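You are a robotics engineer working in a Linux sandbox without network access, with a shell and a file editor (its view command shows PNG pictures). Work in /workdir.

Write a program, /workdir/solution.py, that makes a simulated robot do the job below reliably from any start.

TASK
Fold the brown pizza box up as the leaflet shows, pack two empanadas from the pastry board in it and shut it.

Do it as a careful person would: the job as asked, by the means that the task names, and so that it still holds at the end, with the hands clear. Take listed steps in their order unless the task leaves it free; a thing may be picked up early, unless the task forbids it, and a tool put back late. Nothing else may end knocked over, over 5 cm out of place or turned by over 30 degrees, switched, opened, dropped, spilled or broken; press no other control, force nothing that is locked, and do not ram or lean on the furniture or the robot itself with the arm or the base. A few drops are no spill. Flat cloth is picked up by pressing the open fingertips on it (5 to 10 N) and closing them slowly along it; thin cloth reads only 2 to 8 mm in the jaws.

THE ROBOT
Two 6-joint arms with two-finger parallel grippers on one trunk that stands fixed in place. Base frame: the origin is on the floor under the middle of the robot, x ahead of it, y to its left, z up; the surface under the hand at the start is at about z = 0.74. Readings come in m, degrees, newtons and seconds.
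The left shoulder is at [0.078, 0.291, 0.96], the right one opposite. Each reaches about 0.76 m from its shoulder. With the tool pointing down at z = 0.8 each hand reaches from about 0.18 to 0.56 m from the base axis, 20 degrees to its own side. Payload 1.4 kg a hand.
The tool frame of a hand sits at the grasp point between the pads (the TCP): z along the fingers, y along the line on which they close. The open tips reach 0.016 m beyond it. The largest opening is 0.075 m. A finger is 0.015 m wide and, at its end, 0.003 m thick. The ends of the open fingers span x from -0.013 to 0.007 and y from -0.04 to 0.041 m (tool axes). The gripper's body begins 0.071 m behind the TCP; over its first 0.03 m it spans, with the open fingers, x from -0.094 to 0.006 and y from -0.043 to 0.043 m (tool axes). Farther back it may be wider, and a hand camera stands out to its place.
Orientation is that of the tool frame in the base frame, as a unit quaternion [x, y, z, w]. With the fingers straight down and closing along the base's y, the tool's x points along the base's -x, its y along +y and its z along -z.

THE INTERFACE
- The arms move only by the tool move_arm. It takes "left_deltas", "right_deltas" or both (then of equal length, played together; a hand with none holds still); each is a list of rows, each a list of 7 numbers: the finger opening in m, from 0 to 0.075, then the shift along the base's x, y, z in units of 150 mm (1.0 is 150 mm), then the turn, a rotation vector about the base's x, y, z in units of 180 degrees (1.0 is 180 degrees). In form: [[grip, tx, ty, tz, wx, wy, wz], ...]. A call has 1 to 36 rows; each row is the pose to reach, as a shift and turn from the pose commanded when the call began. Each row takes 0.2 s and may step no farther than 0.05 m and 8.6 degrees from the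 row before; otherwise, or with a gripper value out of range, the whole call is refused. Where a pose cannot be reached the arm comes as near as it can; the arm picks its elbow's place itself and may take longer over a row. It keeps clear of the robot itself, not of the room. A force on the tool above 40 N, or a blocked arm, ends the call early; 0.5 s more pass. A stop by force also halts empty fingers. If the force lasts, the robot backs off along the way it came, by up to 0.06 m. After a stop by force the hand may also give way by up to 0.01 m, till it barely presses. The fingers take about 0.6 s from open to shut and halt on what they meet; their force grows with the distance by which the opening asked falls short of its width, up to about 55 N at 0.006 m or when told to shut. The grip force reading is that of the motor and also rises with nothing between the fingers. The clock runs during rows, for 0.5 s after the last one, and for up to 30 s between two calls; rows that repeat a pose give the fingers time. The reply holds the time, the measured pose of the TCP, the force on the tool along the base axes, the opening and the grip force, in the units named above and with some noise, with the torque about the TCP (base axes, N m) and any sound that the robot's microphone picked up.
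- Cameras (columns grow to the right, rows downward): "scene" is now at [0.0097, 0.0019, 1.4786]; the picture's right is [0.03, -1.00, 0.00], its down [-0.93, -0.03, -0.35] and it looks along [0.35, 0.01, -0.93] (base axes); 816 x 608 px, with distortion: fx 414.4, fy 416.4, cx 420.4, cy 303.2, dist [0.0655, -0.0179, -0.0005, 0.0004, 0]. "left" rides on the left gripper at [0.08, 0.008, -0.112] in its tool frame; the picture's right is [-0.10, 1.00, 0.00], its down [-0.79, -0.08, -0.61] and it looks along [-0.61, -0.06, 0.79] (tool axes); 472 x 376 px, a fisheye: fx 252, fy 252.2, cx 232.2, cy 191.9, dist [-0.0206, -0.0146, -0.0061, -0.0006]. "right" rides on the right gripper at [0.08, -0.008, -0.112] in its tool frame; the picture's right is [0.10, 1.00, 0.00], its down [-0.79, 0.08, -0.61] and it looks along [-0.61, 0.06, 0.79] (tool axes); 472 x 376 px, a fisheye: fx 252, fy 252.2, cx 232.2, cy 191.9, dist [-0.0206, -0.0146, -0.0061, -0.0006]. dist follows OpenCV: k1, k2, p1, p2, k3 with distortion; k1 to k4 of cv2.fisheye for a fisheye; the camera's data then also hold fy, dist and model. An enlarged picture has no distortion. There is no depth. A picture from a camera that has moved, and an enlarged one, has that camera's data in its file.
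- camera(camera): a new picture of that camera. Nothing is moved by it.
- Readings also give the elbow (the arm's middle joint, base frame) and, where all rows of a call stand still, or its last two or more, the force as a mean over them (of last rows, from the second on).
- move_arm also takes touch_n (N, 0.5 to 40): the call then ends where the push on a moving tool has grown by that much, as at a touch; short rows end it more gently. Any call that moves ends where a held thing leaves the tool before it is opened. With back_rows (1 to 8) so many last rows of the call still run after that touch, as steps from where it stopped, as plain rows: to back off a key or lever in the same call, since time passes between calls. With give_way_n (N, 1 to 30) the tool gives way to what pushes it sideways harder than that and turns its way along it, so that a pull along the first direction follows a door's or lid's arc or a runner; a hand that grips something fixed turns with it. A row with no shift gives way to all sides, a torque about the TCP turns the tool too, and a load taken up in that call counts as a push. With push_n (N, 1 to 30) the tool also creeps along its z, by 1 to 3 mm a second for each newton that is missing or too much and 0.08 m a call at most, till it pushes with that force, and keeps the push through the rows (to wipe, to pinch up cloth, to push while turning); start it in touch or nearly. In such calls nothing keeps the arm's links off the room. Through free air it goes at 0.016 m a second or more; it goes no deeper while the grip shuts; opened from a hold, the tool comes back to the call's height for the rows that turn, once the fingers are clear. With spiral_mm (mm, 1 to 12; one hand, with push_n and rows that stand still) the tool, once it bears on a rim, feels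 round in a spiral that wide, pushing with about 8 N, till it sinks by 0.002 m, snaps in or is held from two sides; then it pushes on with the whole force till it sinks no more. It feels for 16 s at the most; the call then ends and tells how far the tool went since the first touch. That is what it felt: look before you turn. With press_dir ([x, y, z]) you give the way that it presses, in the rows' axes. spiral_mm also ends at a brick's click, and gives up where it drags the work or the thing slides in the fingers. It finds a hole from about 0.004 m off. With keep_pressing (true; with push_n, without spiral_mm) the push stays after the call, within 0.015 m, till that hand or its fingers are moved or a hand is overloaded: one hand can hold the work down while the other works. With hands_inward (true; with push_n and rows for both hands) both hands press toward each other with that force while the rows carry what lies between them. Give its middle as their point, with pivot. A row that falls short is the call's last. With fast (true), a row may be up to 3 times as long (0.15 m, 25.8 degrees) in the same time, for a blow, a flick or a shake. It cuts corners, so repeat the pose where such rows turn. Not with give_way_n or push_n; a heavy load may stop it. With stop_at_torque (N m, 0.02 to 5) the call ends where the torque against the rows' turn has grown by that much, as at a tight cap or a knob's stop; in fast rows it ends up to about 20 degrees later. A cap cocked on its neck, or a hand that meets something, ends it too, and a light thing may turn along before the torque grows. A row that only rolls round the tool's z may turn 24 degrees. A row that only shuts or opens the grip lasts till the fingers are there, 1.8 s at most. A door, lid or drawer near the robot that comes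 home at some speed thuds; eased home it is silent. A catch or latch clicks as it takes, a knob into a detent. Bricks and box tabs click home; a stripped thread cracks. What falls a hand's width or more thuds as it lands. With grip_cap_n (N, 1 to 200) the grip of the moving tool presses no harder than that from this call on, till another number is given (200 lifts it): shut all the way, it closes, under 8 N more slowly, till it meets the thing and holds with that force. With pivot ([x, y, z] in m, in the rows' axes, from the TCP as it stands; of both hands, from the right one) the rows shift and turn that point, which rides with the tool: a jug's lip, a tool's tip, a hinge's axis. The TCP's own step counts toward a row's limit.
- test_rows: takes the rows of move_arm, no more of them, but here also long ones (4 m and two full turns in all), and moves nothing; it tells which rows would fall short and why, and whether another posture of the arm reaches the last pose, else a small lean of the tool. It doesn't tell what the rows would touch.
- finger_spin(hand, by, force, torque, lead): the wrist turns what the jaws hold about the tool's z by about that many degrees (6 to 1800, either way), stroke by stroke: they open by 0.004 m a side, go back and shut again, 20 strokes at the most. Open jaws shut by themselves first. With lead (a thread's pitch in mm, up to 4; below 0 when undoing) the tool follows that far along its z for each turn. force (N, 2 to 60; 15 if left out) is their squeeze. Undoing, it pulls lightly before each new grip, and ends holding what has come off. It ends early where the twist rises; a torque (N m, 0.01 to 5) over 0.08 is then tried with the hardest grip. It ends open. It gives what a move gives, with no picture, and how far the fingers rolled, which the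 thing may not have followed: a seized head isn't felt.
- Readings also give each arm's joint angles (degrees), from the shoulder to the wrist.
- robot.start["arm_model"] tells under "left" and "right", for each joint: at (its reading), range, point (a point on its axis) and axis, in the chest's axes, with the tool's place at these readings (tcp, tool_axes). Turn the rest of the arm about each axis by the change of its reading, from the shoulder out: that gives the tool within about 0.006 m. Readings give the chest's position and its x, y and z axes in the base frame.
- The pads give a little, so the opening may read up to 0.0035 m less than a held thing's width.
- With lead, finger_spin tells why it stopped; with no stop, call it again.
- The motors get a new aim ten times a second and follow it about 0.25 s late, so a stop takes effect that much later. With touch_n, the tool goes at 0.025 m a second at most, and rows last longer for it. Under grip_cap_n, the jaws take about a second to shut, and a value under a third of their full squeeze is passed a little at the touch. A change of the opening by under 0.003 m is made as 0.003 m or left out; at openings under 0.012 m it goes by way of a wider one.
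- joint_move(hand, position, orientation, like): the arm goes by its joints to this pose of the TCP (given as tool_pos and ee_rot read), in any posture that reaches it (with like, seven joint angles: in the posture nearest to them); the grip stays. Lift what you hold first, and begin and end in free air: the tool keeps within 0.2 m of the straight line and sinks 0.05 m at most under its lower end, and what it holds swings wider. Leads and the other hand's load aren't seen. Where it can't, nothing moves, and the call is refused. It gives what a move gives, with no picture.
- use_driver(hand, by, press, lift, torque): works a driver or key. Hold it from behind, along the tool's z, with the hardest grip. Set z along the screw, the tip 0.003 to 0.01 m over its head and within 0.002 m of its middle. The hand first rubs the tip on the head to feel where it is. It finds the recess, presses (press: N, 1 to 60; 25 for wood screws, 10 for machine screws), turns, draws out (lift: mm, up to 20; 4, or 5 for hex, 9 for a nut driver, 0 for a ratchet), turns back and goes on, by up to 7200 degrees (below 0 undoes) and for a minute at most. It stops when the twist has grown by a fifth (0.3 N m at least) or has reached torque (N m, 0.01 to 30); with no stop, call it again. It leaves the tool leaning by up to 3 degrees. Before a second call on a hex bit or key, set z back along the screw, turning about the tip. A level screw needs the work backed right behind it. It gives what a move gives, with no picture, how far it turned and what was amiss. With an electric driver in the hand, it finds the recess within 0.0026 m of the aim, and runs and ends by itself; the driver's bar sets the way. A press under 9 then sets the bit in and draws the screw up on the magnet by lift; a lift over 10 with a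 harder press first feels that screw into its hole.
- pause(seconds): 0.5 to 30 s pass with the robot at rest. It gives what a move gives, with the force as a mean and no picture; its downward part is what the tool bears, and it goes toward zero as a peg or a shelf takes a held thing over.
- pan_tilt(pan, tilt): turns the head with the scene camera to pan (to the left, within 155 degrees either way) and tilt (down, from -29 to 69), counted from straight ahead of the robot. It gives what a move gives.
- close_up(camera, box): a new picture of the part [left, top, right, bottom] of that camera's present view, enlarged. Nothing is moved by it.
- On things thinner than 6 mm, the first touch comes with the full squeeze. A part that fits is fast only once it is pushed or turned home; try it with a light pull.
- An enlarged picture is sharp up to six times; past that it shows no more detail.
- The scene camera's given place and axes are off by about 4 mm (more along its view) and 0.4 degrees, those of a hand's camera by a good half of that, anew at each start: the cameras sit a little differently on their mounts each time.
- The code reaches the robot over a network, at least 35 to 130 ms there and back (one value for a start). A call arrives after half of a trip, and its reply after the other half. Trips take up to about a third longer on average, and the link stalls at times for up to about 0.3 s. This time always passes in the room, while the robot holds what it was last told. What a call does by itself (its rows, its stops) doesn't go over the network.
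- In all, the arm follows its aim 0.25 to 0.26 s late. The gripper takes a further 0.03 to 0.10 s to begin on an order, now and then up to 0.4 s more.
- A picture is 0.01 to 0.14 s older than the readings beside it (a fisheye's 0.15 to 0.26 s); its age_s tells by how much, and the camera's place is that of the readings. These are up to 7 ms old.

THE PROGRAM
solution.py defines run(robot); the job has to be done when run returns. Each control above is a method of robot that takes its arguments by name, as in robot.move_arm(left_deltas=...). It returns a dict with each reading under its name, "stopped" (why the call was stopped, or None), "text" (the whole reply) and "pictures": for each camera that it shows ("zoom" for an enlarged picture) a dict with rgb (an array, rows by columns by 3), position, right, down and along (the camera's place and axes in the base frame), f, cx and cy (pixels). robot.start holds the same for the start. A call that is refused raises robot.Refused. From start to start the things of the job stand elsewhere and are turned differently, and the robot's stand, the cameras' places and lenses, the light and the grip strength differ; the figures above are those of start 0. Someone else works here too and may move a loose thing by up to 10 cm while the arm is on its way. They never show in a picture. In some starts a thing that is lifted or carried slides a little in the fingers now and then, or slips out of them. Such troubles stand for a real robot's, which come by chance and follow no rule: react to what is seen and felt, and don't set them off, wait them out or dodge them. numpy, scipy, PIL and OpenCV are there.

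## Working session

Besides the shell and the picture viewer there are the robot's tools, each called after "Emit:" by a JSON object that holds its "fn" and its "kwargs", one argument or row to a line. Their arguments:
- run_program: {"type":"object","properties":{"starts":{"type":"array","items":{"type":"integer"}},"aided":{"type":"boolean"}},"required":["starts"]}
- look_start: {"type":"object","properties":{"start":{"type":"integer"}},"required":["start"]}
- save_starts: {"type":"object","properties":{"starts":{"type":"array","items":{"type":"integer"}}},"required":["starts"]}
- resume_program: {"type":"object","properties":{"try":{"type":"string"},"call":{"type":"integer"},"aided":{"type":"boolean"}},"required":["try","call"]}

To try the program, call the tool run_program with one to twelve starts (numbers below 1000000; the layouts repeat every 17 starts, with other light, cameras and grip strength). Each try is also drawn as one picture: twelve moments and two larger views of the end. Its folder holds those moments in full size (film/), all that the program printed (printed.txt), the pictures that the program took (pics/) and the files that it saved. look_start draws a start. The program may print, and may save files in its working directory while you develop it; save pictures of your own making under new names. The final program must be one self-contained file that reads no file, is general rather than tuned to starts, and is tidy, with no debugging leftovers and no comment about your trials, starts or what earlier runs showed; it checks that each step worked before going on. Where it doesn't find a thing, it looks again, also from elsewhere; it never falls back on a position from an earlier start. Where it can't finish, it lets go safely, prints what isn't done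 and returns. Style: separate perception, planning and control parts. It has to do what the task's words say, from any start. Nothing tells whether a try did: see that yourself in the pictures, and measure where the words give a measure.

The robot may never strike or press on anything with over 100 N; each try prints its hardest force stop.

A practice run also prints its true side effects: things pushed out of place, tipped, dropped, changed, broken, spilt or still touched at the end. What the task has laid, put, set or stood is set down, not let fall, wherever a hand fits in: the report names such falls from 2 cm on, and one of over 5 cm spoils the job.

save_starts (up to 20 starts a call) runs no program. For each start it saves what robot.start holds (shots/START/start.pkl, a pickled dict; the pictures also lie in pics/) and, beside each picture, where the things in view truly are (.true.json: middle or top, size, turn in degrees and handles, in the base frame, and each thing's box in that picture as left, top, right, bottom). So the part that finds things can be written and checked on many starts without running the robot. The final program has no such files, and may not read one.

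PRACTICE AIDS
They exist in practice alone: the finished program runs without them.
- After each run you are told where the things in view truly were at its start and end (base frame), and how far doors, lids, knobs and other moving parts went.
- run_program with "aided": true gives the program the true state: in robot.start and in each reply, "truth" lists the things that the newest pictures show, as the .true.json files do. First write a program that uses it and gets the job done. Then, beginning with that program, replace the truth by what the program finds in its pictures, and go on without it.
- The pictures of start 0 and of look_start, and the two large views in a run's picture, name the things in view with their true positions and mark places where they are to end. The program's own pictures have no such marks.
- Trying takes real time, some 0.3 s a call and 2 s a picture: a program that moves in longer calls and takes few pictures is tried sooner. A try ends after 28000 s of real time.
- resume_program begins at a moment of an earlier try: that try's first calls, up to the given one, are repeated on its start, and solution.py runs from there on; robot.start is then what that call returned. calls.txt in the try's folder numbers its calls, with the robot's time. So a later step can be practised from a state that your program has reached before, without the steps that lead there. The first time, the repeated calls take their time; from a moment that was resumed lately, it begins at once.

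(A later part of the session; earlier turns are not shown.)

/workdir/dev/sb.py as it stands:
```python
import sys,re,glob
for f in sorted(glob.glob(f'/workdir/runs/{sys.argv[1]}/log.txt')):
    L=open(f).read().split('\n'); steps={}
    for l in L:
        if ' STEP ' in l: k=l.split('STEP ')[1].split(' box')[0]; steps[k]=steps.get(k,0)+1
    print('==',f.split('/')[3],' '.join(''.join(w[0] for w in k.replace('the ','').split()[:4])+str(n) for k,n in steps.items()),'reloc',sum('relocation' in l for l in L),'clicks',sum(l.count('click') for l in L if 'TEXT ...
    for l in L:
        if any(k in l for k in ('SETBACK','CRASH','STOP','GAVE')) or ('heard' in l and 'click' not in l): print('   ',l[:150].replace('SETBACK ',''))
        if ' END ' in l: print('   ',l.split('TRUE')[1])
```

Emit:
{"fn": "run_program", "kwargs": {
  "starts": [61,62,63,64,65,66,67,68],
  "aided": true
}}

```text
start 61: the program ran to its end; ended at 1345 s after 1032 calls; force stops 1, the hardest at 40 N; side effects: none; picture: runs/096_start61/film.png
truly, at the start (base frame, m): brown pizza box middle [0.322, 0.086, 0.741], turned 1.0 degrees; empanada middle [0.257, -0.207, 0.769], turned 95.0 degrees; brown pizza box inside top [0.322, 0.087, 0.743], turned 1.0 degrees; empanada middle [0.348, -0.188, 0.769], turned 107.0 degrees; pastry board middle [0.302, -0.197, 0.747], turned 102.0 degrees; rusty sieve middle [0.42, -0.33, 0.786], turned -90.0 degrees; new sieve middle [0.31, -0.41, 0.786], turned -90.0 degrees; brown pizza box inner wall middle [0.326, -0.062, 0.741], turned to 0.0 degrees (shut 90.0, open 0.0); brown pizza box left side middle [0.219, 0.083, 0.741], turned to 0.0 degrees (shut 90.0, open 0.0); brown pizza box wall top middle [0.325, -0.037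, 0.741], turned to -0.0 degrees (shut 90.0, open 0.0); brown pizza box left back ear middle [0.217, 0.181, 0.741], turned to 0.0 degrees (shut 90.0, open 0.0); brown pizza box back wall middle [0.32, 0.184, 0.741], turned to -0.0 degrees (shut 90.0, open 0.0); brown pizza box front wall middle [0.325, -0.013, 0.741], turned to -0.0 degrees (shut 90.0, open 0.0); brown pizza box left front ear middle [0.222, -0.017, 0.741], turned to -0.0 degrees (shut 90.0, open 0.0); brown pizza box right front ear middle [0.428, -0.012, 0.741], turned to -0.0 degrees (shut 90.0, open 0.0); brown pizza box right side middle [0.425, 0.088, 0.741], turned to 0.0 degrees (shut 90.0, open 0.0)
truly, at the end (base frame, m): brown pizza box middle [0.391, 0.096, 0.741], turned -8.0 degrees; empanada middle [0.422, 0.09, 0.758], turned 82.0 degrees; brown pizza box inside top [0.391, 0.097, 0.743], turned -8.0 degrees; brown pizza box right side middle [0.472, 0.084, 0.763], turned to 88.6 degrees (shut 90.0, open 0.0); brown pizza box wall top middle [0.381, 0.023, 0.785], turned to 80.6 degrees (shut 90.0, open 0.0); brown pizza box right back ear middle [0.459, 0.161, 0.763], turned to 88.1 degrees (shut 90.0, open 0.0); brown pizza box inner wall middle [0.381, 0.027, 0.764], turned to 98.3 degrees (shut 90.0, open 0.0); brown pizza box front wall middle [0.38, 0.02, 0.763], turned to 89.4 degrees (shut 90.0, open 0.0); brown pizza box back wall middle [0.404, 0.189, 0.754], turned to 34.1 degrees (shut 90.0, open 0.0); brown pizza box left side middle [0.31, 0.107, 0.763], turned to 89.8 degrees (shut 90.0, open 0.0); brown pizza box left back ear middle [0.345, 0.178, 0.763], turned to 86.9 degrees (shut 90.0, open 0.0); brown pizza box left front ear middle [0.327, 0.031, 0.763],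 turned to 89.5 degrees (shut 90.0, open 0.0); brown pizza box right lid wing middle [0.49, 0.248, 0.821], turned to 90.4 degrees (shut 90.0, open 0.0); leaflet middle [0.593, 0.151, 0.873], turned -93.0 degrees; brown pizza box lid middle [0.415, 0.266, 0.806], turned to -0.1 degrees (shut 90.0, open 0.0); brown pizza box left lid wing middle [0.338, 0.27, 0.821], turned to 89.7 degrees (shut 90.0, open 0.0)
truly, parts that move: brown pizza box inner wall turns from 90 (shut) to 0 (open) degrees: 0 at the start, -0.3 to 112.2 on the way, 98.3 at the end; brown pizza box left side turns from 90 (shut) to 0 (open) degrees: 0 at the start, 0 to 160.1 on the way, 89.8 at the end; brown pizza box wall top turns from 90 (shut) to 0 (open) degrees: -0 at the start, -0.3 to 98.4 on the way, 80.6 at the end; brown pizza box left back ear turns from 90 (shut) to 0 (open) degrees: 0 at the start, -75.3 to 170 on the way, 86.9 at the end; brown pizza box back wall turns from 90 (shut) to 0 (open) degrees: -0 at the start, -0.2 to 90.6 on the way, 34.1 at the end; brown pizza box front wall turns from 90 (shut) to 0 (open) degrees: -0 at the start, -0.2 to 90.8 on the way, 89.4 at the end; brown pizza box left front ear turns from 90 (shut) to 0 (open) degrees: -0 at the start, -75.4 to 172 on the way, 89.5 at the end; brown pizza box right front ear turns from 90 (shut) to 0 (open) degrees: -0 at the start, -31.2 to 172 on the way, 89.5 at the end
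Gave up: could not get the hands clear and see the box again. Not done: pack two empanadas; shut the lid.

start 62: the program ran to its end; ended at 1380 s after 1078 calls; force stops 0; side effects: none; picture: runs/096_start62/film.png
truly, at the start (base frame, m): brown pizza box middle [0.399, 0.126, 0.741], turned 29.0 degrees; empanada middle [0.435, -0.274, 0.769], turned 57.0 degrees; brown pizza box inside top [0.399, 0.128, 0.743], turned 29.0 degrees; empanada middle [0.362, -0.216, 0.769], turned 45.0 degrees; pastry board middle [0.398, -0.245, 0.747], turned 52.0 degrees; brown pizza box left side middle [0.31, 0.076, 0.741], turned to 0.0 degrees (shut 90.0, open 0.0); brown pizza box left back ear middle [0.262, 0.161, 0.741], turned to 0.0 degrees (shut 90.0, open 0.0); brown pizza box left front ear middle [0.359, -0.012, 0.741], turned to -0.0 degrees (shut 90.0, open 0.0); brown pizza box back wall middle [0.351, 0.212, 0.741], turned to -0.0 degrees (shut 90.0, open 0.0); brown pizza box left lid wing middle [0.223, 0.249, 0.741], turned to 0.0 degrees (shut 90.0, open 0.0); brown pizza box inner wall middle [0.472, -0.002, 0.741], turned to 0.0 degrees (shut 90.0, open 0.0); brown pizza box front wall middle [0.448, 0.041, 0.741], turned to -0.0 degrees (shut 90.0, open 0.0); brown pizza box wall top middle [0.46, 0.019, 0.741], turned to -0.0 degrees (shut 90.0, open 0.0); brown pizza box lid middle [0.305, 0.293, 0.741], turned to -0.0 degrees (shut 90.0, open 0.0); rusty sieve middle [0.52, -0.43, 0.786], turned -90.0 degrees; brown pizza box right side middle [0.489, 0.177, 0.741], turned to 0.0 degrees (shut 90.0, open 0.0)
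truly, at the end (base frame, m): brown pizza box middle [0.405, 0.052, 0.741], turned -1.0 degrees; empanada middle [0.433, 0.054, 0.758], turned 83.0 degrees; brown pizza box inside top [0.405, 0.053, 0.743], turned -1.0 degrees; empanada middle [0.368, 0.054, 0.758], turned 91.0 degrees; new sieve middle [0.41, -0.51, 0.786], turned -90.0 degrees; ring nut middle [0.31, -0.54, 0.75], turned 180.0 degrees; brown pizza box lid flap middle [0.406, 0.219, 0.914], turned to 48.5 degrees (shut 90.0, open 0.0); brown pizza box left lid wing middle [0.324, 0.181, 0.844], turned to 72.9 degrees (shut 90.0, open 0.0); rusty sieve middle [0.52, -0.43, 0.786], turned -90.0 degrees; brown pizza box lid middle [0.406, 0.193, 0.834], turned to 20.6 degrees (shut 90.0, open 0.0); pastry board middle [0.398, -0.245, 0.747], turned 52.0 degrees; brown pizza box right lid wing middle [0.482, 0.179, 0.844], turned to 91.7 degrees (shut 90.0, open 0.0); brown pizza box left back ear middle [0.348, 0.126, 0.763], turned to 88.8 degrees (shut 90.0, open 0.0); brown pizza box back wall middle [0.406, 0.144, 0.756], turned to 42.2 degrees (shut 90.0, open 0.0); brown pizza box right back ear middle [0.463, 0.125, 0.763], turned to 89.3 degrees (shut 90.0, open 0.0)
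truly, parts that move: brown pizza box left side turns from 90 (shut) to 0 (open) degrees: 0 at the start, 0 to 158.8 on the way, 88.8 at the end; brown pizza box left back ear turns from 90 (shut) to 0 (open) degrees: 0 at the start, -71.8 to 172 on the way, 88.8 at the end; brown pizza box left front ear turns from 90 (shut) to 0 (open) degrees: -0 at the start, -71.9 to 172 on the way, 89.5 at the end; brown pizza box back wall turns from 90 (shut) to 0 (open) degrees: -0 at the start, -0.2 to 91.2 on the way, 42.2 at the end; brown pizza box left lid wing turns from 90 (shut) to 0 (open) degrees: 0 at the start, 0 to 172 on the way, 72.9 at the end; brown pizza box inner wall turns from 90 (shut) to 0 (open) degrees: 0 at the start, -0.1 to 109.7 on the way, 93 at the end; brown pizza box front wall turns from 90 (shut) to 0 (open) degrees: -0 at the start, -0.2 to 91 on the way, 89.3 at the end; brown pizza box wall top turns from 90 (shut) to 0 (open) degrees: -0 at the start, -0 to 98 on the way, 86 at the end
Gave up: could not shut the lid. Not done: shut the lid.

start 63: the program ran to its end; ended at 154 s after 146 calls; force stops 0; side effects: none; picture: runs/096_start63/film.png
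truly, at the start (base frame, m): brown pizza box middle [0.333, 0.183, 0.741], turned -6.0 degrees; empanada middle [0.339, -0.156, 0.769], turned 23.0 degrees; brown pizza box inside top [0.333, 0.185, 0.743], turned -6.0 degrees; empanada middle [0.386, -0.237, 0.769], turned 35.0 degrees; pastry board middle [0.363, -0.196, 0.747], turned 30.0 degrees; brown pizza box inner wall middle [0.319, 0.036, 0.741], turned to 0.0 degrees (shut 90.0, open 0.0); brown pizza box left lid wing middle [0.259, 0.386, 0.741], turned to 0.0 degrees (shut 90.0, open 0.0); brown pizza box wall top middle [0.321, 0.061, 0.741], turned to -0.0 degrees (shut 90.0, open 0.0); brown pizza box lid flap middle [0.36, 0.462, 0.741], turned to 0.0 degrees (shut 90.0, open 0.0); brown pizza box lid middle [0.352, 0.374, 0.741], turned to 0.0 degrees (shut 90.0, open 0.0); brown pizza box front wall middle [0.324, 0.086, 0.741], turned to -0.0 degrees (shut 90.0, open 0.0); brown pizza box right front ear middle [0.426, 0.074, 0.741], turned to -0.0 degrees (shut 90.0, open 0.0); brown pizza box left front ear middle [0.221, 0.093, 0.741], turned to -0.0 degrees (shut 90.0, open 0.0); brown pizza box left back ear middle [0.24, 0.29, 0.741], turned to 0.0 degrees (shut 90.0, open 0.0); brown pizza box back wall middle [0.343, 0.281, 0.741], turned to -0.0 degrees (shut 90.0, open 0.0); brown pizza box right lid wing middle [0.445, 0.368, 0.741], turned to 0.0 degrees (shut 90.0, open 0.0)
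truly, at the end (base frame, m): brown pizza box middle [0.314, 0.153, 0.742], turned 29.0 degrees; empanada middle [0.339, -0.156, 0.769], turned 23.0 degrees; brown pizza box inside top [0.313, 0.155, 0.743], turned 29.0 degrees; empanada middle [0.386, -0.237, 0.769], turned 35.0 degrees; new sieve middle [0.36, -0.46, 0.786], turned -90.0 degrees; ring nut middle [0.26, -0.49, 0.75], turned 180.0 degrees; brown pizza box right lid wing middle [0.302, 0.368, 0.742], turned to 0.1 degrees (shut 90.0, open 0.0); brown pizza box lid flap middle [0.179, 0.398, 0.742], turned to 0.0 degrees (shut 90.0, open 0.0); brown pizza box lid middle [0.222, 0.321, 0.742], turned to 0.0 degrees (shut 90.0, open 0.0); rusty sieve middle [0.47, -0.38, 0.786], turned -90.0 degrees; brown pizza box right back ear middle [0.357, 0.288, 0.742], turned to 0.0 degrees (shut 90.0, open 0.0); brown pizza box left lid wing middle [0.138, 0.278, 0.742], turned to 0.0 degrees (shut 90.0, open 0.0); brown pizza box back wall middle [0.266, 0.239, 0.742], turned to -0.0 degrees (shut 90.0, open 0.0); pastry board middle [0.363, -0.196, 0.747], turned 30.0 degrees; brown pizza box left back ear middle [0.177, 0.189, 0.742], turned to 0.1 degrees (shut 90.0, open 0.0); brown pizza box right side middle [0.404, 0.203, 0.742], turned to 0.0 degrees (shut 90.0, open 0.0)
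truly, parts that move: brown pizza box inner wall turns from 90 (shut) to 0 (open) degrees: 0 at the start, 0 to 0 on the way, -0 at the end; brown pizza box left lid wing turns from 90 (shut) to 0 (open) degrees: 0 at the start, 0 to 0 on the way, 0 at the end; brown pizza box wall top turns from 90 (shut) to 0 (open) degrees: -0 at the start, -0 to 0.2 on the way, 0.2 at the end; brown pizza box lid flap turns from 90 (shut) to 0 (open) degrees: 0 at the start, 0 to 0 on the way, 0 at the end; brown pizza box lid turns from 90 (shut) to 0 (open) degrees: 0 at the start, 0 to 0 on the way, 0 at the end; brown pizza box front wall turns from 90 (shut) to 0 (open) degrees: -0 at the start, -0 to -0 on the way, -0 at the end; brown pizza box right front ear turns from 90 (shut) to 0 (open) degrees: -0 at the start, -0 to -0 on the way, 0 at the end; brown pizza box left front ear turns from 90 (shut) to 0 (open) degrees: -0 at the start, -0 to -0 on the way, 0 at the end
Gave up: could not calibrate an arm. Not done: raise the far side; raise the near side; fold the near back ear in; fold the near front ear in; fold the far back ear in; fold the far front ear in; straighten the far side; straighten the near side; fold the front wall over and click its tabs in; bend the lid's far wing up; bend the lid's near wing up; bend the lid's flap up; crease the back wall; pack two empanadas; shut the lid.

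start 64: the program ran to its end; ended at 1140 s after 934 calls; force stops 0; side effects: none; picture: runs/096_start64/film.png
truly, at the start (base frame, m): brown pizza box middle [0.474, 0.149, 0.741], turned 20.0 degrees; empanada middle [0.456, -0.146, 0.769], turned -73.0 degrees; brown pizza box inside top [0.473, 0.15, 0.743], turned 20.0 degrees; empanada middle [0.372, -0.183, 0.769], turned -61.0 degrees; ring nut middle [0.36, -0.44, 0.75], turned 180.0 degrees; new sieve middle [0.46, -0.41, 0.786], turned -90.0 degrees; brown pizza box lid flap middle [0.38, 0.412, 0.741], turned to 0.0 degrees (shut 90.0, open 0.0); brown pizza box left lid wing middle [0.321, 0.3, 0.741], turned to 0.0 degrees (shut 90.0, open 0.0); brown pizza box lid middle [0.41, 0.329, 0.741], turned to 0.0 degrees (shut 90.0, open 0.0); rusty sieve middle [0.57, -0.33, 0.786], turned -90.0 degrees; scrap tray middle [0.46, -0.75, 0.755], turned -90.0 degrees; brown pizza box right lid wing middle [0.497, 0.363, 0.741], turned to 0.0 degrees (shut 90.0, open 0.0); brown pizza box left back ear middle [0.344, 0.206, 0.741], turned to 0.0 degrees (shut 90.0, open 0.0); brown pizza box back wall middle [0.441, 0.241, 0.741], turned to -0.0 degrees (shut 90.0, open 0.0); pastry board middle [0.414, -0.164, 0.747], turned -66.0 degrees; brown pizza box right back ear middle [0.538, 0.275, 0.741], turned to 0.0 degrees (shut 90.0, open 0.0)
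truly, at the end (base frame, m): brown pizza box middle [0.389, 0.083, 0.741], turned -6.0 degrees; empanada middle [0.419, 0.085, 0.758], turned 82.0 degrees; brown pizza box inside top [0.389, 0.085, 0.743], turned -6.0 degrees; empanada middle [0.358, 0.09, 0.758], turned 83.0 degrees; ring nut middle [0.36, -0.44, 0.75], turned 180.0 degrees; new sieve middle [0.46, -0.41, 0.786], turned -90.0 degrees; brown pizza box left back ear middle [0.34, 0.162, 0.763], turned to 89.3 degrees (shut 90.0, open 0.0); brown pizza box back wall middle [0.398, 0.16, 0.763], turned to 87.4 degrees (shut 90.0, open 0.0); rusty sieve middle [0.57, -0.33, 0.786], turned -90.0 degrees; pastry board middle [0.414, -0.164, 0.747], turned -66.0 degrees; brown pizza box left lid wing middle [0.313, 0.096, 0.765], turned to 89.4 degrees (shut 90.0, open 0.0); brown pizza box right back ear middle [0.454, 0.15, 0.763], turned to 89.3 degrees (shut 90.0, open 0.0); brown pizza box left side middle [0.308, 0.092, 0.763], turned to 89.6 degrees (shut 90.0, open 0.0); scrap tray middle [0.46, -0.75, 0.755], turned -90.0 degrees; brown pizza box lid middle [0.39, 0.09, 0.781], turned to 95.2 degrees (shut 90.0, open 0.0)
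truly, parts that move: brown pizza box lid flap turns from 90 (shut) to 0 (open) degrees: 0 at the start, 0 to 109 on the way, 84.2 at the end; brown pizza box left lid wing turns from 90 (shut) to 0 (open) degrees: 0 at the start, 0 to 172 on the way, 89.4 at the end; brown pizza box lid turns from 90 (shut) to 0 (open) degrees: 0 at the start, -1.2 to 95.2 on the way, 95.2 at the end; brown pizza box right lid wing turns from 90 (shut) to 0 (open) degrees: 0 at the start, 0 to 172 on the way, 90.7 at the end; brown pizza box left back ear turns from 90 (shut) to 0 (open) degrees: 0 at the start, -73.2 to 169.7 on the way, 89.3 at the end; brown pizza box back wall turns from 90 (shut) to 0 (open) degrees: -0 at the start, -0.4 to 90.6 on the way, 87.4 at the end; brown pizza box right back ear turns from 90 (shut) to 0 (open) degrees: 0 at the start, -50.4 to 170.8 on the way, 89.3 at the end; brown pizza box right side turns from 90 (shut) to 0 (open) degrees: 0 at the start, 0 to 153.1 on the way, 89.6 at the end

start 65: the program ran to its end; ended at 886 s after 630 calls; force stops 0; side effects: none; picture: runs/096_start65/film.png
truly, at the start (base frame, m): brown pizza box middle [0.478, 0.168, 0.741], turned -5.0 degrees; empanada middle [0.427, -0.139, 0.769], turned 91.0 degrees; brown pizza box inside top [0.478, 0.17, 0.743], turned -5.0 degrees; empanada middle [0.519, -0.126, 0.769], turned 103.0 degrees; brown pizza box left side middle [0.375, 0.178, 0.741], turned to 0.0 degrees (shut 90.0, open 0.0); ring nut middle [0.41, -0.49, 0.75], turned 180.0 degrees; brown pizza box left back ear middle [0.384, 0.275, 0.741], turned to 0.0 degrees (shut 90.0, open 0.0); brown pizza box left front ear middle [0.366, 0.078, 0.741], turned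 to -0.0 degrees (shut 90.0, open 0.0); new sieve middle [0.51, -0.46, 0.786], turned -90.0 degrees; brown pizza box back wall middle [0.487, 0.266, 0.741], turned to -0.0 degrees (shut 90.0, open 0.0); brown pizza box front wall middle [0.469, 0.07, 0.741], turned to -0.0 degrees (shut 90.0, open 0.0); brown pizza box left lid wing middle [0.403, 0.37, 0.741], turned to 0.0 degrees (shut 90.0, open 0.0); brown pizza box wall top middle [0.466, 0.046, 0.741], turned to -0.0 degrees (shut 90.0, open 0.0); brown pizza box inner wall middle [0.464, 0.021, 0.741], turned to 0.0 degrees (shut 90.0, open 0.0); brown pizza box lid middle [0.495, 0.359, 0.741], turned to 0.0 degrees (shut 90.0, open 0.0); brown pizza box right side middle [0.58, 0.159, 0.741], turned to 0.0 degrees (shut 90.0, open 0.0)
truly, at the end (base frame, m): brown pizza box middle [0.429, 0.15, 0.742], turned 5.0 degrees; empanada middle [0.427, -0.139, 0.769], turned 91.0 degrees; brown pizza box inside top [0.429, 0.152, 0.743], turned 5.0 degrees; empanada middle [0.519, -0.126, 0.769], turned 103.0 degrees; brown pizza box left lid wing middle [0.318, 0.334, 0.742], turned to 0.1 degrees (shut 90.0, open 0.0); brown pizza box lid flap middle [0.402, 0.428, 0.742], turned to 0.0 degrees (shut 90.0, open 0.0); ring nut middle [0.41, -0.49, 0.75], turned 180.0 degrees; brown pizza box lid middle [0.411, 0.34, 0.741], turned to 0.0 degrees (shut 90.0, open 0.0); new sieve middle [0.51, -0.46, 0.786], turned -90.0 degrees; brown pizza box left back ear middle [0.363, 0.218, 0.765], turned to 86.8 degrees (shut 90.0, open 0.0); brown pizza box back wall middle [0.42, 0.248, 0.742], turned to 0.0 degrees (shut 90.0, open 0.0); brown pizza box right lid wing middle [0.504, 0.352, 0.742], turned to 0.1 degrees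 (shut 90.0, open 0.0); brown pizza box right back ear middle [0.479, 0.229, 0.763], turned to 87.8 degrees (shut 90.0, open 0.0); brown pizza box left side middle [0.346, 0.142, 0.763], turned to 83.8 degrees (shut 90.0, open 0.0); rusty sieve middle [0.62, -0.38, 0.786], turned -90.0 degrees; brown pizza box right side middle [0.511, 0.158, 0.763], turned to 89.4 degrees (shut 90.0, open 0.0)
truly, parts that move: brown pizza box left side turns from 90 (shut) to 0 (open) degrees: 0 at the start, 0 to 150 on the way, 83.8 at the end; brown pizza box left back ear turns from 90 (shut) to 0 (open) degrees: 0 at the start, -39 to 171.1 on the way, 86.8 at the end; brown pizza box left front ear turns from 90 (shut) to 0 (open) degrees: -0 at the start, -39.1 to 170.3 on the way, 87.7 at the end; brown pizza box back wall turns from 90 (shut) to 0 (open) degrees: -0 at the start, -0.7 to 0.1 on the way, 0 at the end; brown pizza box front wall turns from 90 (shut) to 0 (open) degrees: -0 at the start, -0.4 to 0.6 on the way, -0.3 at the end; brown pizza box left lid wing turns from 90 (shut) to 0 (open) degrees: 0 at the start, 0 to 0.1 on the way, 0.1 at the end; brown pizza box wall top turns from 90 (shut) to 0 (open) degrees: -0 at the start, -0 to 14.8 on the way, 0.8 at the end; brown pizza box inner wall turns from 90 (shut) to 0 (open) degrees: 0 at the start, 0 to 38.8 on the way, 15.6 at the end
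Gave up: could not fold the front wall over and click its tabs in. Not done: fold the front wall over and click its tabs in; bend the lid's far wing up; bend the lid's near wing up; bend the lid's flap up; crease the back wall; pack two empanadas; shut the lid.

start 66: the program ran to its end; ended at 1287 s after 1007 calls; force stops 0; side effects: none; picture: runs/096_start66/film.png
truly, at the start (base frame, m): brown pizza box middle [0.442, 0.24, 0.741], turned 3.0 degrees; empanada middle [0.508, -0.105, 0.769], turned -30.0 degrees; brown pizza box inside top [0.442, 0.241, 0.743], turned 3.0 degrees; empanada middle [0.562, -0.028, 0.769], turned -42.0 degrees; brown pizza box left side middle [0.339, 0.234, 0.741], turned to 0.0 degrees (shut 90.0, open 0.0); brown pizza box left front ear middle [0.344, 0.134, 0.741], turned to -0.0 degrees (shut 90.0, open 0.0); brown pizza box left back ear middle [0.335, 0.332, 0.741], turned to 0.0 degrees (shut 90.0, open 0.0); ring nut middle [0.36, -0.39, 0.75], turned 180.0 degrees; brown pizza box front wall middle [0.447, 0.141, 0.741], turned to -0.0 degrees (shut 90.0, open 0.0); brown pizza box back wall middle [0.437, 0.338, 0.741], turned to -0.0 degrees (shut 90.0, open 0.0); brown pizza box wall top middle [0.448, 0.117, 0.741], turned to -0.0 degrees (shut 90.0, open 0.0); new sieve middle [0.46, -0.36, 0.786], turned -90.0 degrees; brown pizza box inner wall middle [0.45, 0.092, 0.741], turned to 0.0 degrees (shut 90.0, open 0.0); brown pizza box left lid wing middle [0.34, 0.429, 0.741], turned to 0.0 degrees (shut 90.0, open 0.0); brown pizza box right side middle [0.545, 0.245, 0.741], turned to 0.0 degrees (shut 90.0, open 0.0); brown pizza box lid middle [0.433, 0.431, 0.741], turned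 to 0.0 degrees (shut 90.0, open 0.0)
truly, at the end (base frame, m): brown pizza box middle [0.377, 0.112, 0.741], turned -12.0 degrees; empanada middle [0.405, 0.1, 0.758], turned 77.0 degrees; brown pizza box inside top [0.378, 0.114, 0.743], turned -12.0 degrees; empanada middle [0.345, 0.121, 0.758], turned 78.0 degrees; ring nut middle [0.36, -0.39, 0.75], turned 180.0 degrees; new sieve middle [0.46, -0.36, 0.786], turned -90.0 degrees; brown pizza box left back ear middle [0.337, 0.196, 0.763], turned to 89.3 degrees (shut 90.0, open 0.0); brown pizza box back wall middle [0.394, 0.188, 0.763], turned to 87.1 degrees (shut 90.0, open 0.0); brown pizza box left lid wing middle [0.303, 0.133, 0.768], turned to 89.5 degrees (shut 90.0, open 0.0); brown pizza box left side middle [0.298, 0.13, 0.763], turned to 89.6 degrees (shut 90.0, open 0.0); scrap tray middle [0.46, -0.7, 0.755], turned -90.0 degrees; brown pizza box right back ear middle [0.449, 0.172, 0.763], turned to 89.3 degrees (shut 90.0, open 0.0); brown pizza box lid middle [0.379, 0.119, 0.784], turned to 93.4 degrees (shut 90.0, open 0.0); rusty sieve middle [0.57, -0.28, 0.786], turned -90.0 degrees
truly, parts that move: brown pizza box left side turns from 90 (shut) to 0 (open) degrees: 0 at the start, 0 to 149.4 on the way, 89.6 at the end; brown pizza box left front ear turns from 90 (shut) to 0 (open) degrees: -0 at the start, -37 to 172 on the way, 89.5 at the end; brown pizza box left back ear turns from 90 (shut) to 0 (open) degrees: 0 at the start, -36.9 to 169.7 on the way, 89.3 at the end; brown pizza box front wall turns from 90 (shut) to 0 (open) degrees: -0 at the start, -0.6 to 90.8 on the way, 89.3 at the end; brown pizza box back wall turns from 90 (shut) to 0 (open) degrees: -0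 at the start, -0.3 to 90.6 on the way, 87.1 at the end; brown pizza box wall top turns from 90 (shut) to 0 (open) degrees: -0 at the start, -0 to 98.1 on the way, 85.6 at the end; brown pizza box inner wall turns from 90 (shut) to 0 (open) degrees: 0 at the start, -1 to 107.5 on the way, 93.5 at the end; brown pizza box left lid wing turns from 90 (shut) to 0 (open) degrees: 0 at the start, 0 to 172 on the way, 89.5 at the end

start 67: the program ran to its end; ended at 1281 s after 958 calls; force stops 0; side effects: none; picture: runs/096_start67/film.png
truly, at the start (base frame, m): brown pizza box middle [0.387, 0.152, 0.741], turned -6.0 degrees; empanada middle [0.333, -0.188, 0.769], turned 117.0 degrees; brown pizza box inside top [0.387, 0.153, 0.743], turned -6.0 degrees; empanada middle [0.41, -0.136, 0.769], turned 129.0 degrees; brown pizza box left side middle [0.285, 0.163, 0.741], turned to 0.0 degrees (shut 90.0, open 0.0); brown pizza box back wall middle [0.398, 0.249, 0.741], turned to -0.0 degrees (shut 90.0, open 0.0); brown pizza box left back ear middle [0.295, 0.26, 0.741], turned to 0.0 degrees (shut 90.0, open 0.0); pastry board middle [0.372, -0.162, 0.747], turned 124.0 degrees; brown pizza box front wall middle [0.377, 0.054, 0.741], turned to -0.0 degrees (shut 90.0, open 0.0); brown pizza box right side middle [0.49, 0.141, 0.741], turned to 0.0 degrees (shut 90.0, open 0.0); brown pizza box left front ear middle [0.274, 0.063, 0.741], turned to -0.0 degrees (shut 90.0, open 0.0); brown pizza box wall top middle [0.374, 0.029, 0.741], turned to -0.0 degrees (shut 90.0, open 0.0); brown pizza box right back ear middle [0.5, 0.238, 0.741], turned to 0.0 degrees (shut 90.0, open 0.0); brown pizza box inner wall middle [0.372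, 0.005, 0.741], turned to 0.0 degrees (shut 90.0, open 0.0); brown pizza box lid middle [0.408, 0.342, 0.741], turned to 0.0 degrees (shut 90.0, open 0.0); brown pizza box right front ear middle [0.479, 0.041, 0.741], turned to -0.0 degrees (shut 90.0, open 0.0)
truly, at the end (base frame, m): brown pizza box middle [0.391, 0.084, 0.741], turned 3.0 degrees; empanada middle [0.42, 0.084, 0.758], turned 94.0 degrees; brown pizza box inside top [0.391, 0.085, 0.743], turned 3.0 degrees; empanada middle [0.359, 0.085, 0.758], turned 98.0 degrees; new sieve middle [0.36, -0.46, 0.786], turned -90.0 degrees; ring nut middle [0.26, -0.49, 0.75], turned 180.0 degrees; rusty sieve middle [0.47, -0.38, 0.786], turned -90.0 degrees; brown pizza box left back ear middle [0.329, 0.154, 0.763], turned to 89.4 degrees (shut 90.0, open 0.0); brown pizza box back wall middle [0.386, 0.161, 0.763], turned to 87.5 degrees (shut 90.0, open 0.0); pastry board middle [0.372, -0.162, 0.747], turned 124.0 degrees; brown pizza box right back ear middle [0.443, 0.16, 0.763], turned to 89.4 degrees (shut 90.0, open 0.0); brown pizza box left lid wing middle [0.313, 0.084, 0.765], turned to 87.5 degrees (shut 90.0, open 0.0); brown pizza box left side middle [0.309, 0.079, 0.763], turned to 89.6 degrees (shut 90.0, open 0.0); brown pizza box lid middle [0.39, 0.091, 0.781], turned to 95.1 degrees (shut 90.0, open 0.0); scrap tray middle [0.36, -0.8, 0.755], turned -90.0 degrees
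truly, parts that move: brown pizza box left side turns from 90 (shut) to 0 (open) degrees: 0 at the start, 0 to 159.5 on the way, 89.6 at the end; brown pizza box back wall turns from 90 (shut) to 0 (open) degrees: -0 at the start, -0.1 to 90.6 on the way, 87.5 at the end; brown pizza box left back ear turns from 90 (shut) to 0 (open) degrees: 0 at the start, -73.1 to 171.6 on the way, 89.4 at the end; brown pizza box front wall turns from 90 (shut) to 0 (open) degrees: -0 at the start, -0.1 to 91 on the way, 89.4 at the end; brown pizza box right side turns from 90 (shut) to 0 (open) degrees: 0 at the start, 0 to 148.7 on the way, 89.6 at the end; brown pizza box left front ear turns from 90 (shut) to 0 (open) degrees: -0 at the start, -73.2 to 172 on the way, 89.5 at the end; brown pizza box wall top turns from 90 (shut) to 0 (open) degrees: -0 at the start, -0 to 98.4 on the way, 81.4 at the end; brown pizza box right back ear turns from 90 (shut) to 0 (open) degrees: 0 at the start, -34.9 to 171.8 on the way, 89.4 at the end

start 68: the program ran to its end; ended at 1411 s after 1053 calls; force stops 0; side effects: none; picture: runs/096_start68/film.png
truly, at the start (base frame, m): brown pizza box middle [0.261, 0.141, 0.741], turned -39.0 degrees; empanada middle [0.296, -0.126, 0.769], turned -121.0 degrees; brown pizza box inside top [0.262, 0.142, 0.743], turned -39.0 degrees; empanada middle [0.372, -0.18, 0.769], turned -133.0 degrees; brown pizza box back wall middle [0.323, 0.217, 0.741], turned to -0.0 degrees (shut 90.0, open 0.0); brown pizza box right back ear middle [0.403, 0.152, 0.741], turned to 0.0 degrees (shut 90.0, open 0.0); new sieve middle [0.31, -0.41, 0.786], turned -90.0 degrees; brown pizza box right side middle [0.342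, 0.076, 0.741], turned to 0.0 degrees (shut 90.0, open 0.0); brown pizza box right lid wing middle [0.456, 0.233, 0.741], turned to 0.0 degrees (shut 90.0, open 0.0); brown pizza box lid middle [0.381, 0.29, 0.741], turned to 0.0 degrees (shut 90.0, open 0.0); ring nut middle [0.21, -0.44, 0.75], turned 180.0 degrees; brown pizza box left back ear middle [0.242, 0.281, 0.741], turned to 0.0 degrees (shut 90.0, open 0.0); brown pizza box left side middle [0.181, 0.205, 0.741], turned to 0.0 degrees (shut 90.0, open 0.0); brown pizza box left lid wing middle [0.31, 0.35, 0.741], turned to 0.0 degrees (shut 90.0, open 0.0); brown pizza box front wall middle [0.2, 0.064, 0.741], turned to -0.0 degrees (shut 90.0, open 0.0); brown pizza box right front ear middle [0.279, -0.002, 0.741], turned to -0.0 degrees (shut 90.0, open 0.0)
truly, at the end (base frame, m): brown pizza box middle [0.39, 0.096, 0.741], turned 3.0 degrees; empanada middle [0.415, 0.092, 0.758], turned -87.0 degrees; brown pizza box inside top [0.39, 0.098, 0.743], turned 3.0 degrees; empanada middle [0.355, 0.097, 0.758], turned -87.0 degrees; new sieve middle [0.31, -0.41, 0.786], turned -90.0 degrees; ring nut middle [0.21, -0.44, 0.75], turned 180.0 degrees; rusty sieve middle [0.42, -0.33, 0.786], turned -90.0 degrees; brown pizza box left back ear middle [0.328, 0.166, 0.763], turned to 89.4 degrees (shut 90.0, open 0.0); pastry board middle [0.334, -0.153, 0.747], turned -126.0 degrees; brown pizza box back wall middle [0.385, 0.173, 0.763], turned to 87.7 degrees (shut 90.0, open 0.0); scrap tray middle [0.31, -0.75, 0.755], turned -90.0 degrees; brown pizza box right back ear middle [0.442, 0.173, 0.763], turned to 89.4 degrees (shut 90.0, open 0.0); leaflet middle [0.658, -0.398, 0.873], turned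 -84.0 degrees; brown pizza box left lid wing middle [0.312, 0.096, 0.765], turned to 87.5 degrees (shut 90.0, open 0.0); brown pizza box lid middle [0.389, 0.103, 0.781], turned to 94.9 degrees (shut 90.0, open 0.0); brown pizza box left side middle [0.308, 0.091, 0.763], turned to 89.6 degrees (shut 90.0, open 0.0)
truly, parts that move: brown pizza box back wall turns from 90 (shut) to 0 (open) degrees: -0 at the start, -0.7 to 90.6 on the way, 87.7 at the end; brown pizza box right back ear turns from 90 (shut) to 0 (open) degrees: 0 at the start, -43.2 to 172 on the way, 89.4 at the end; brown pizza box right side turns from 90 (shut) to 0 (open) degrees: 0 at the start, 0 to 151 on the way, 89.6 at the end; brown pizza box right lid wing turns from 90 (shut) to 0 (open) degrees: 0 at the start, 0 to 172 on the way, 91.1 at the end; brown pizza box lid turns from 90 (shut) to 0 (open) degrees: 0 at the start, -0.1 to 94.9 on the way, 94.9 at the end; brown pizza box left back ear turns from 90 (shut) to 0 (open) degrees: 0 at the start, -71.2 to 172 on the way, 89.4 at the end; brown pizza box left side turns from 90 (shut) to 0 (open) degrees: 0 at the start, 0 to 159.3 on the way, 89.6 at the end; brown pizza box left lid wing turns from 90 (shut) to 0 (open) degrees: 0 at the start, 0 to 172 on the way, 87.5 at the end
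```

```bash
cd /workdir; python3 dev/sb.py '096*' | cut -c1-220
```

```text
== 096_start61 rfs4 rns2 fnbe1 fnfe1 ffbe1 fffe1 sfs1 sns1 ffwo3 blfw4 blnw3 blfu3 cbw1 pte9 reloc 6 clicks 2
    162 195s STOP stopped in row 6 (left hand): the force on the tool passed its limit at 40 N (the readings are from after the stop); the commanded pose 
    162 195s raise the far side stopped in row 6 (left hand): the force on the tool passed its limit at 40 N (the readings are from after the stop
    902 1208s pack two empanadas right hand would fall short: row 1, 2 (row 1: the arm would meet the robot's body; short by 0.006 m and 1.0 degre
    918 1222s pack two empanadas right hand would fall short: row 2, 3, 4, 5 (row 2: the arm would meet the robot's body; short by 0.009 m and 0.0
    927 1233s pack two empanadas the empanada is not where it was
    936 1244s pack two empanadas the empanada is not where it was
    948 1258s pack two empanadas right hand would fall short: row 1, 2, 3, 4, 5 (row 1: the arm would meet the robot's body; short by 0.012 m and 
    960 1272s pack two empanadas right hand would fall short: row 1, 2, 3, 4, 5 (row 1: the arm would meet the robot's body; short by 0.012 m and 
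    972 1286s pack two empanadas right hand would fall short: row 1, 2, 3, 4, 5 (row 1: the arm would meet the robot's body; short by 0.012 m and 
    990 1303s pack two empanadas right hand would fall short: row 1, 2, 3, 4, 5 (row 1: the arm would meet the robot's body; short by 0.012 m and 
    1032 1345s pack two empanadas no free way for the right hand
    1032 1345s in recovery no free way for the right hand
    1032 1345s in recovery no free way for the right hand
    1032 1345s in recovery no free way for the right hand
    1032 1345s in recovery no free way for the right hand
     BW=34 FBE=88 FFE=90 FS=89 FW=90 FL=39 W=89 IW=98 NBE=87 NFE=90 NS=90 NW=90 WT=81 |391,96,-8
== 096_start62 rfs2 rns3 fnbe1 fnfe1 ffbe1 fffe1 sfs1 ffwo3 blfw4 blnw3 blfu3 cbw1 pte2 sl6 reloc 3 clicks 2
    928 1187s shut the lid a wing is caught on a side
    956 1223s shut the lid a wing is caught on a side
    984 1259s shut the lid a wing is caught on a side
    1012 1294s shut the lid a wing is caught on a side
    1040 1330s shut the lid a wing is caught on a side
    1068 1366s shut the lid a wing is caught on a side
     BW=42 FBE=89 FFE=90 FS=90 FW=92 FL=48 W=89 IW=93 L=21 NBE=89 NFE=90 NS=89 NW=73 WT=86 |405,52,-1
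== 096_start63  reloc 1 clicks 0
    58 85s calibrate an arm left hand would fall short: row 8, 9 (row 8: the arm would meet the robot's body; short by 0.006 m and 2.0 degrees; no
    88 108s calibrate an arm left hand would fall short: row 8, 9 (row 8: the arm would meet the robot's body; short by 0.005 m and 2.0 degrees; n
    118 131s calibrate an arm left hand would fall short: row 8, 9 (row 8: the arm would meet the robot's body; short by 0.006 m and 2.0 degrees; 
    142 150s calibrate an arm left hand would fall short: row 8, 9 (row 8: the arm would meet the robot's body; short by 0.006 m and 2.0 degrees; 
      |314,153,29
== 096_start64 rfs3 rns2 fnbe1 fnfe1 ffbe1 fffe1 ffwo3 blfw4 blnw3 blfu3 cbw1 pte2 sl1 reloc 4 clicks 2
     BW=87 FBE=89 FFE=90 FS=90 FW=91 FL=84 W=89 IW=92 L=95 NBE=89 NFE=90 NS=90 NW=89 WT=87 |389,83,-6
== 096_start65 rfs2 rns2 fnbe1 fnfe1 ffbe1 fffe1 sfs1 sns1 ffwo10 reloc 18 clicks 0
    525 716s fold the front wall over and click its tabs in the hands cannot reach
    553 750s fold the front wall over and click its tabs in the hands cannot reach
    594 816s fold the front wall over and click its tabs in the hands cannot reach
    620 853s fold the front wall over and click its tabs in the hands cannot reach
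    628 853s fold the front wall over and click its tabs in the hands cannot reach
     FBE=88 FFE=88 FS=89 IW=16 NBE=87 NFE=88 NS=84 WT=1 |429,150,5
== 096_start66 rfs2 rns2 fnbe1 fnfe1 ffbe1 fffe1 sfs1 sns1 ffwo5 blfw3 blnw3 blfu4 cbw1 pte4 sl1 reloc 3 clicks 2
    491 655s fold the front wall over and click its tabs in the fingers slipped off the wall
    902 1178s STOP stopped in row 5 (right hand): the held thing left the tool; the commanded pose is now the measured one
    902 1178s pack two empanadas the empanada slipped
     BW=87 FBE=89 FFE=90 FS=90 FW=91 FL=86 W=89 IW=94 L=93 NBE=89 NFE=90 NS=90 NW=90 WT=86 |377,112,-12
== 096_start67 rfs2 rns2 fnbe1 fnfe1 ffbe1 fffe1 sfs1 ffwo5 blfw4 blnw3 blfu3 cbw1 pte2 sl1 reloc 4 clicks 2
    472 657s fold the front wall over and click its tabs in the right hand cannot reach
     BW=88 FBE=89 FFE=90 FS=90 FW=92 FL=84 W=89 IW=98 L=95 NBE=89 NFE=90 NS=90 NW=88 WT=81 |391,84,3
== 096_start68 rfs2 rns2 fnbe1 fnfe1 ffbe1 fffe1 sns1 ffwo2 blfw5 blnw3 blfu3 cbw1 pte3 sl1 reloc 8 clicks 2
    914 1278s STOP stopped in row 6 (right hand): the held thing left the tool; the commanded pose is now the measured one
    914 1278s pack two empanadas the empanada slipped
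     BW=88 FBE=89 FFE=90 FS=90 FW=91 FL=85 W=89 IW=92 L=95 NBE=89 NFE=90 NS=90 NW=88 WT=87 |390,96,3
```

```bash
cd /workdir; sed -n '/^class Shape/,$p' src/c_kinematics.py; sed -n '/^class Job/,$p' src/g_job.py
```

```text
class Shape:
    """An arm in one posture: points on its hand, and balls that cover its links and motors."""

    RADII = np.r_[[38] * 6, 60, [36] * 6, 48, 41, 36, 36, 41, 31, 31]

    def __init__(self, linkage, opening):
        self.linkage = linkage
        finger = FINGER + (0, max(opening, 0) / 2, 0)
        finger[:, 1] = np.minimum(finger[:, 1], 60 + 0.2 * finger[:, 0])
        self.local = np.vstack([finger, finger * (1, -1, 1), PALM, CAMERA])
        self.hand = self.local @ linkage.axes.T + linkage.tcp

    @cached_property
    def balls(self):
        (_, shoulder, elbow, pitch, wrist, _), axes = self.linkage.joint_points, self.linkage.joint_axes
        bulge = cross(pitch - elbow, axes[1]) / norm(pitch - elbow)
        return np.vstack([np.linspace(shoulder, elbow, 7), np.linspace(elbow + 45 * bulge, pitch + 12 * bulge, 8)[1:-1],
                          np.linspace(pitch, wrist, 3), wrist + np.outer((35, 64), axes[4]),
                          wrist - np.outer((30, 55), axes[5])])

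    @cached_property
    def tree(self):
        return cKDTree(self.hand)

    @property
    def above_tips(self):
        return self.hand[self.local[:, 2] < TIP[2] - 14]

    @property
    def shelf_gap(self):
        x, _, z = np.vstack([self.hand, self.balls[-7:]]).T
        beside = np.maximum(np.maximum(SHELF_LEVELS[0] - z, z - SHELF_LEVELS[1]), 0)
        gaps = np.where(beside > 0, np.hypot(np.maximum(x - SHELF_FRONT, 0), beside), x - SHELF_FRONT)
        return min(gaps[:-7].min(), (gaps[-7:] - self.RADII[-7:]).min())

    def gap(self, other):
        return min(self.tree.query(other.hand, distance_upper_bound=40)[0].min(),
                   (self.tree.query(other.balls)[0] - self.RADII).min(),
                   (other.tree.query(self.balls)[0] - self.RADII).min(),
                   (np.linalg.norm(self.balls[:, None] - other.balls, axis=2) - self.RADII[:, None] - self.RADII).min())

    def solids(self):
        """Convex pieces that cover the arm: fingers and palm first."""
        cuts = np.cumsum([len(FINGER), len(FINGER), len(PALM)])
        cube = np.array(list(itertools.product((-1.1, 1.1), repeat=3)))
        return np.split(self.hand, cuts) + [ball + radius * cube for ball, radius in zip(self.balls, self.RADII)]
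class Job:
    TABLE = 740.0
    GAZES = ((15, 62), (40, 55), (-20, 55), (10, 45))       # pan and tilt
    VIEWS = ((90, (-60, 90, 72), (0, 0)), (90, (110, 40, 72), (0, 10)), (130, (20, -60, 72), (0, 25)),
             (180, (-30, -90, 72), (-10, 0)), (170, (0, 20, 90), (-25, 0)), (180, (-20, 150, 120), (5, 20)),
             (245, (60, 110, 72), (0, 0)))                  # the left hand's bearing, place and lean

    def __init__(self, robot):
        self.bot = Bot(robot)
        self.eyes, self.planner = Eyes(self.bot), Planner(self.bot.arms)
        self.box, self.empanadas = Box((400, 100, self.TABLE), 0), []
        self.sightings = {hand: ([], []) for hand in HANDS}
        self.steps = make_steps()

    def prepare(self):
        self.persist("find the box", self.survey)
        self.persist("move the box within reach", self.relocate)
        for hand in HANDS:
            self.persist("calibrate an arm", lambda: self.calibrate(hand))

    def work(self):
        while self.steps:
            self.achieve(self.steps[0])
            self.steps.pop(0)

    def persist(self, what, action, tries=4):
        for _ in range(tries):
            try:
                return action()
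            except Setback as setback:
                note("SETBACK", what, setback)
                self.recover(Step())
        raise GiveUp(f"could not {what}")

    def achieve(self, step):
        for _ in range(step.tries):
            if step.done(self):
                break
            note_step(self, step)
            before = step.progress(self.box)
            try:
                step.perform(self, *self.strokes_for(step))
                step.upset, step.carried = False, [*step.carried, type(step.chosen[0])]
            except Setback as setback:
                note("SETBACK", step.what, setback)
                step.upset, step.carried = True, []
                self.recover(step)
            if step.upset or (step.watch and step.progress(self.box) < before + 3):
                step.failed += [stroke.stance for stroke in step.chosen]
        if step.needed and not step.done(self):
            raise GiveUp(f"could not {step.what}")
        self.box = self.box.folded({name: angle for name, angle in step.result.items() if name not in step.watch})

    def strokes_for(self, step):
        for _ in range(3):
            step.chosen = step.choose(self) or ()
            if step.chosen:
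                note("strokes", step.chosen)
                self.park(other(step.chosen[-1].hand), only=True)
                return step.chosen
            self.park()
            self.look(whole=True)
            self.relocate()
        raise Setback("the hands cannot reach")

    # Seeing

    def survey(self):
        self.park()
        for pan, tilt in self.GAZES:
            self.bot.call("pan_tilt", pan=pan, tilt=tilt)
            box = self.eyes.find_blank(self.TABLE)
            if box:
                self.box = box
                return self.look(whole=True)
        raise Setback("the blank is not seen")

    def look(self, watch=None, guess=None, whole=False):
        self.box = self.eyes.box_from_above(self.box, watch or {}, guess or {})
        note_look(self, "look", self.box, watch)
        if whole:
            self.empanadas, self.planner.surroundings = self.eyes.table(self.box)

    def glance(self, hand, watch=None, loaded=False):
        box = self.eyes.box_from_hand(hand, self.box, watch, loaded)
        note_look(self, "glance " + hand, box, watch)
        return box

    def peer(self, hand, bearing, place, lean):
        """Holds the hand's camera about so over the box, if it can; for the right hand all is mirrored."""
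        way, (u, v, z), swings = 1 if hand == "left" else -1, place, np.array([0, -15, 15])
        cameras = [180 + way * (bearing + more - 180) for more in (0, 20, -20)]
        views = [Peer(hand, self.box, camera, leans, cost + i / 2, place=(u + more, way * v, z))
                 for i, more in enumerate((0, -50, 50))
                 for camera, leans, cost in stances(cameras, lean[0] + swings, way * (lean[1] - swings))]
        chosen = self.planner.choose([(views,)], spare=1)
        if chosen:
            self.travel(hand, chosen[0].hover())
            self.bot.settle(hand, 1)
        return bool(chosen)

    def search_empanadas(self):
        """Looks over the table with each hand's camera for what the head's camera does not show."""
        for hand, y in (("right", -200), ("right", -20), ("left", 150)):
            if len(self.empanadas) < 2:
                self.park(other(hand), only=True)
                self.travel(hand, Aim(np.array([400, y, 1010.0]), DOWN))
                self.empanadas += [e for e in self.eyes.empanadas(self.eyes.hand(hand), self.box, self.planner.surroundings)
                                   if all(norm(e.middle - known.middle) > 40 for known in self.empanadas)]

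    def calibrate(self, hand):
        """Finds where the hand really is from its camera's views of the flat blank, and from a touch."""
        arm, (sightings, touches) = self.bot.arms[hand], self.sightings[hand]
        way = 1 if hand == "left" else -1
        fresh = [sighting for view in self.VIEWS if self.peer(hand, *view) for sighting in self.eyes.sight_hand(hand, self.box)]
        self.park(hand)
        before = self.box
        self.look()
        if norm(self.box.place - before.place) > 3:
            raise Setback("the blank has moved")
        sightings += fresh
        if len(sightings) < 4 or not arm.calibrate(sightings, touches):
            raise Setback("too few views of the blank agree")
        for spots in ([(-60, 60 * way), (0, 60 * way)], [(90, 0), (50, 20 * way)]):
            chosen = self.planner.choose([(holders(hand, self.box, spots, 6),)])
            if chosen:
                self.bring(chosen[0])
                chosen[0].run(self.bot)
                touches.append((arm.joints - arm.offsets, self.TABLE + CARD - 0.3))
                arm.calibrate(sightings, touches)
                self.lift(hand, Step.headroom)
        self.park(hand)

    # Moving

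    def travel(self, hand, aim, box=None):
        self.bot.play({hand: self.planner.route(hand, aim, box or self.box)}, NO_CAP)

    def bring(self, stroke):
        """Takes the hand to the stroke's start, and sets the stroke by what the hand's camera sees there."""
        self.travel(stroke.hand, stroke.hover())
        self.bot.pin_down(stroke.hand)
        stroke.box = self.glance(stroke.hand)

    def lift(self, hand, height):
        """Lets go, takes the load off the hand and raises it straight up, as far as it can go of that way."""
        arm = self.bot.arms[hand]
        aim, up = arm.aim, arm.headroom(self.TABLE + height - arm.shape.hand[:, 2].min())
        opening = np.clip(arm.opening + 10, 36, WIDEST) if aim.opening == SHUT else aim.opening
        if up > 12 or aim.wrench.any() or aim.opening == SHUT:
            outward = Y if hand == "left" else -Y
            for aside in (0 * Y, 30 * outward, 30 * X, 70 * outward, 50 * (outward - X)):
                with suppress(NoWay):
                    self.bot.move({hand: [Aim(aim.tcp + aside / 5, aim.axes, opening, rows=3),
                                          Aim(aim.tcp + aside + up * Z, aim.axes, opening)]}, speed=120)
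                    return
            raise NoWay(f"the {hand} hand cannot rise")

    def park(self, first="left", only=False, height=Step.headroom, box=None):
        for hand in (first,) if only else (first, other(first)):
            place = np.array(self.planner.PARK[hand], float)
            if norm(self.bot.arms[hand].aim.tcp - place) > 40:
                self.lift(hand, height)
                self.travel(hand, Aim(place, DOWN), box)
            self.bot.pin_down(hand)

    def relocate(self):
        needs, angles = [], {}
        for step in self.steps:
            needs += [(step.teams, {**angles, **stage}) for stage in (step.stages if needs else ({}, *step.stages[1:]))]
            angles = {**angles, **step.result}
        strokes = self.planner.relocation(self.box, needs)
        if not strokes:
            raise Setback("no place for the box")
        start, goal = self.box, strokes[0].way[-1]
        if start.way_to(goal) < 6:
            return
        if len(strokes) == 1:
            self.bring(strokes[0])
        else:
            for drag in strokes:
                self.travel(drag.hand, drag.hover())
            self.look()
            if start.way_to(self.box) > 20:
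                raise Setback("the box has moved")
        strokes[0].run(self.bot, *strokes[1:])
        self.box = goal
        self.park()
        self.look(whole=True)

    def recover(self, step):
        """Gets the hands clear after a setback, and looks what has become of things."""
        for first, height in zip(HANDS * 2, [step.headroom] * 2 + [Step.headroom] * 2):
            try:
                self.park(first, height=height)
                return self.look(step.watch, step.result, whole=True) if self.eyes.table_edges else None
            except Setback as setback:
                note("SETBACK in recovery", setback)
        raise GiveUp("could not get the hands clear and see the box again")

    def let_go(self):
        for hand in HANDS:
            with suppress(Setback):
                self.lift(hand, Step.headroom)


def run(robot):
    job = Job(robot)
    try:
        job.prepare()
        job.work()
    except GiveUp as reason:
        job.let_go()
        print(f"Gave up: {reason}. Not done: {'; '.join(step.what for step in job.steps)}.")
```

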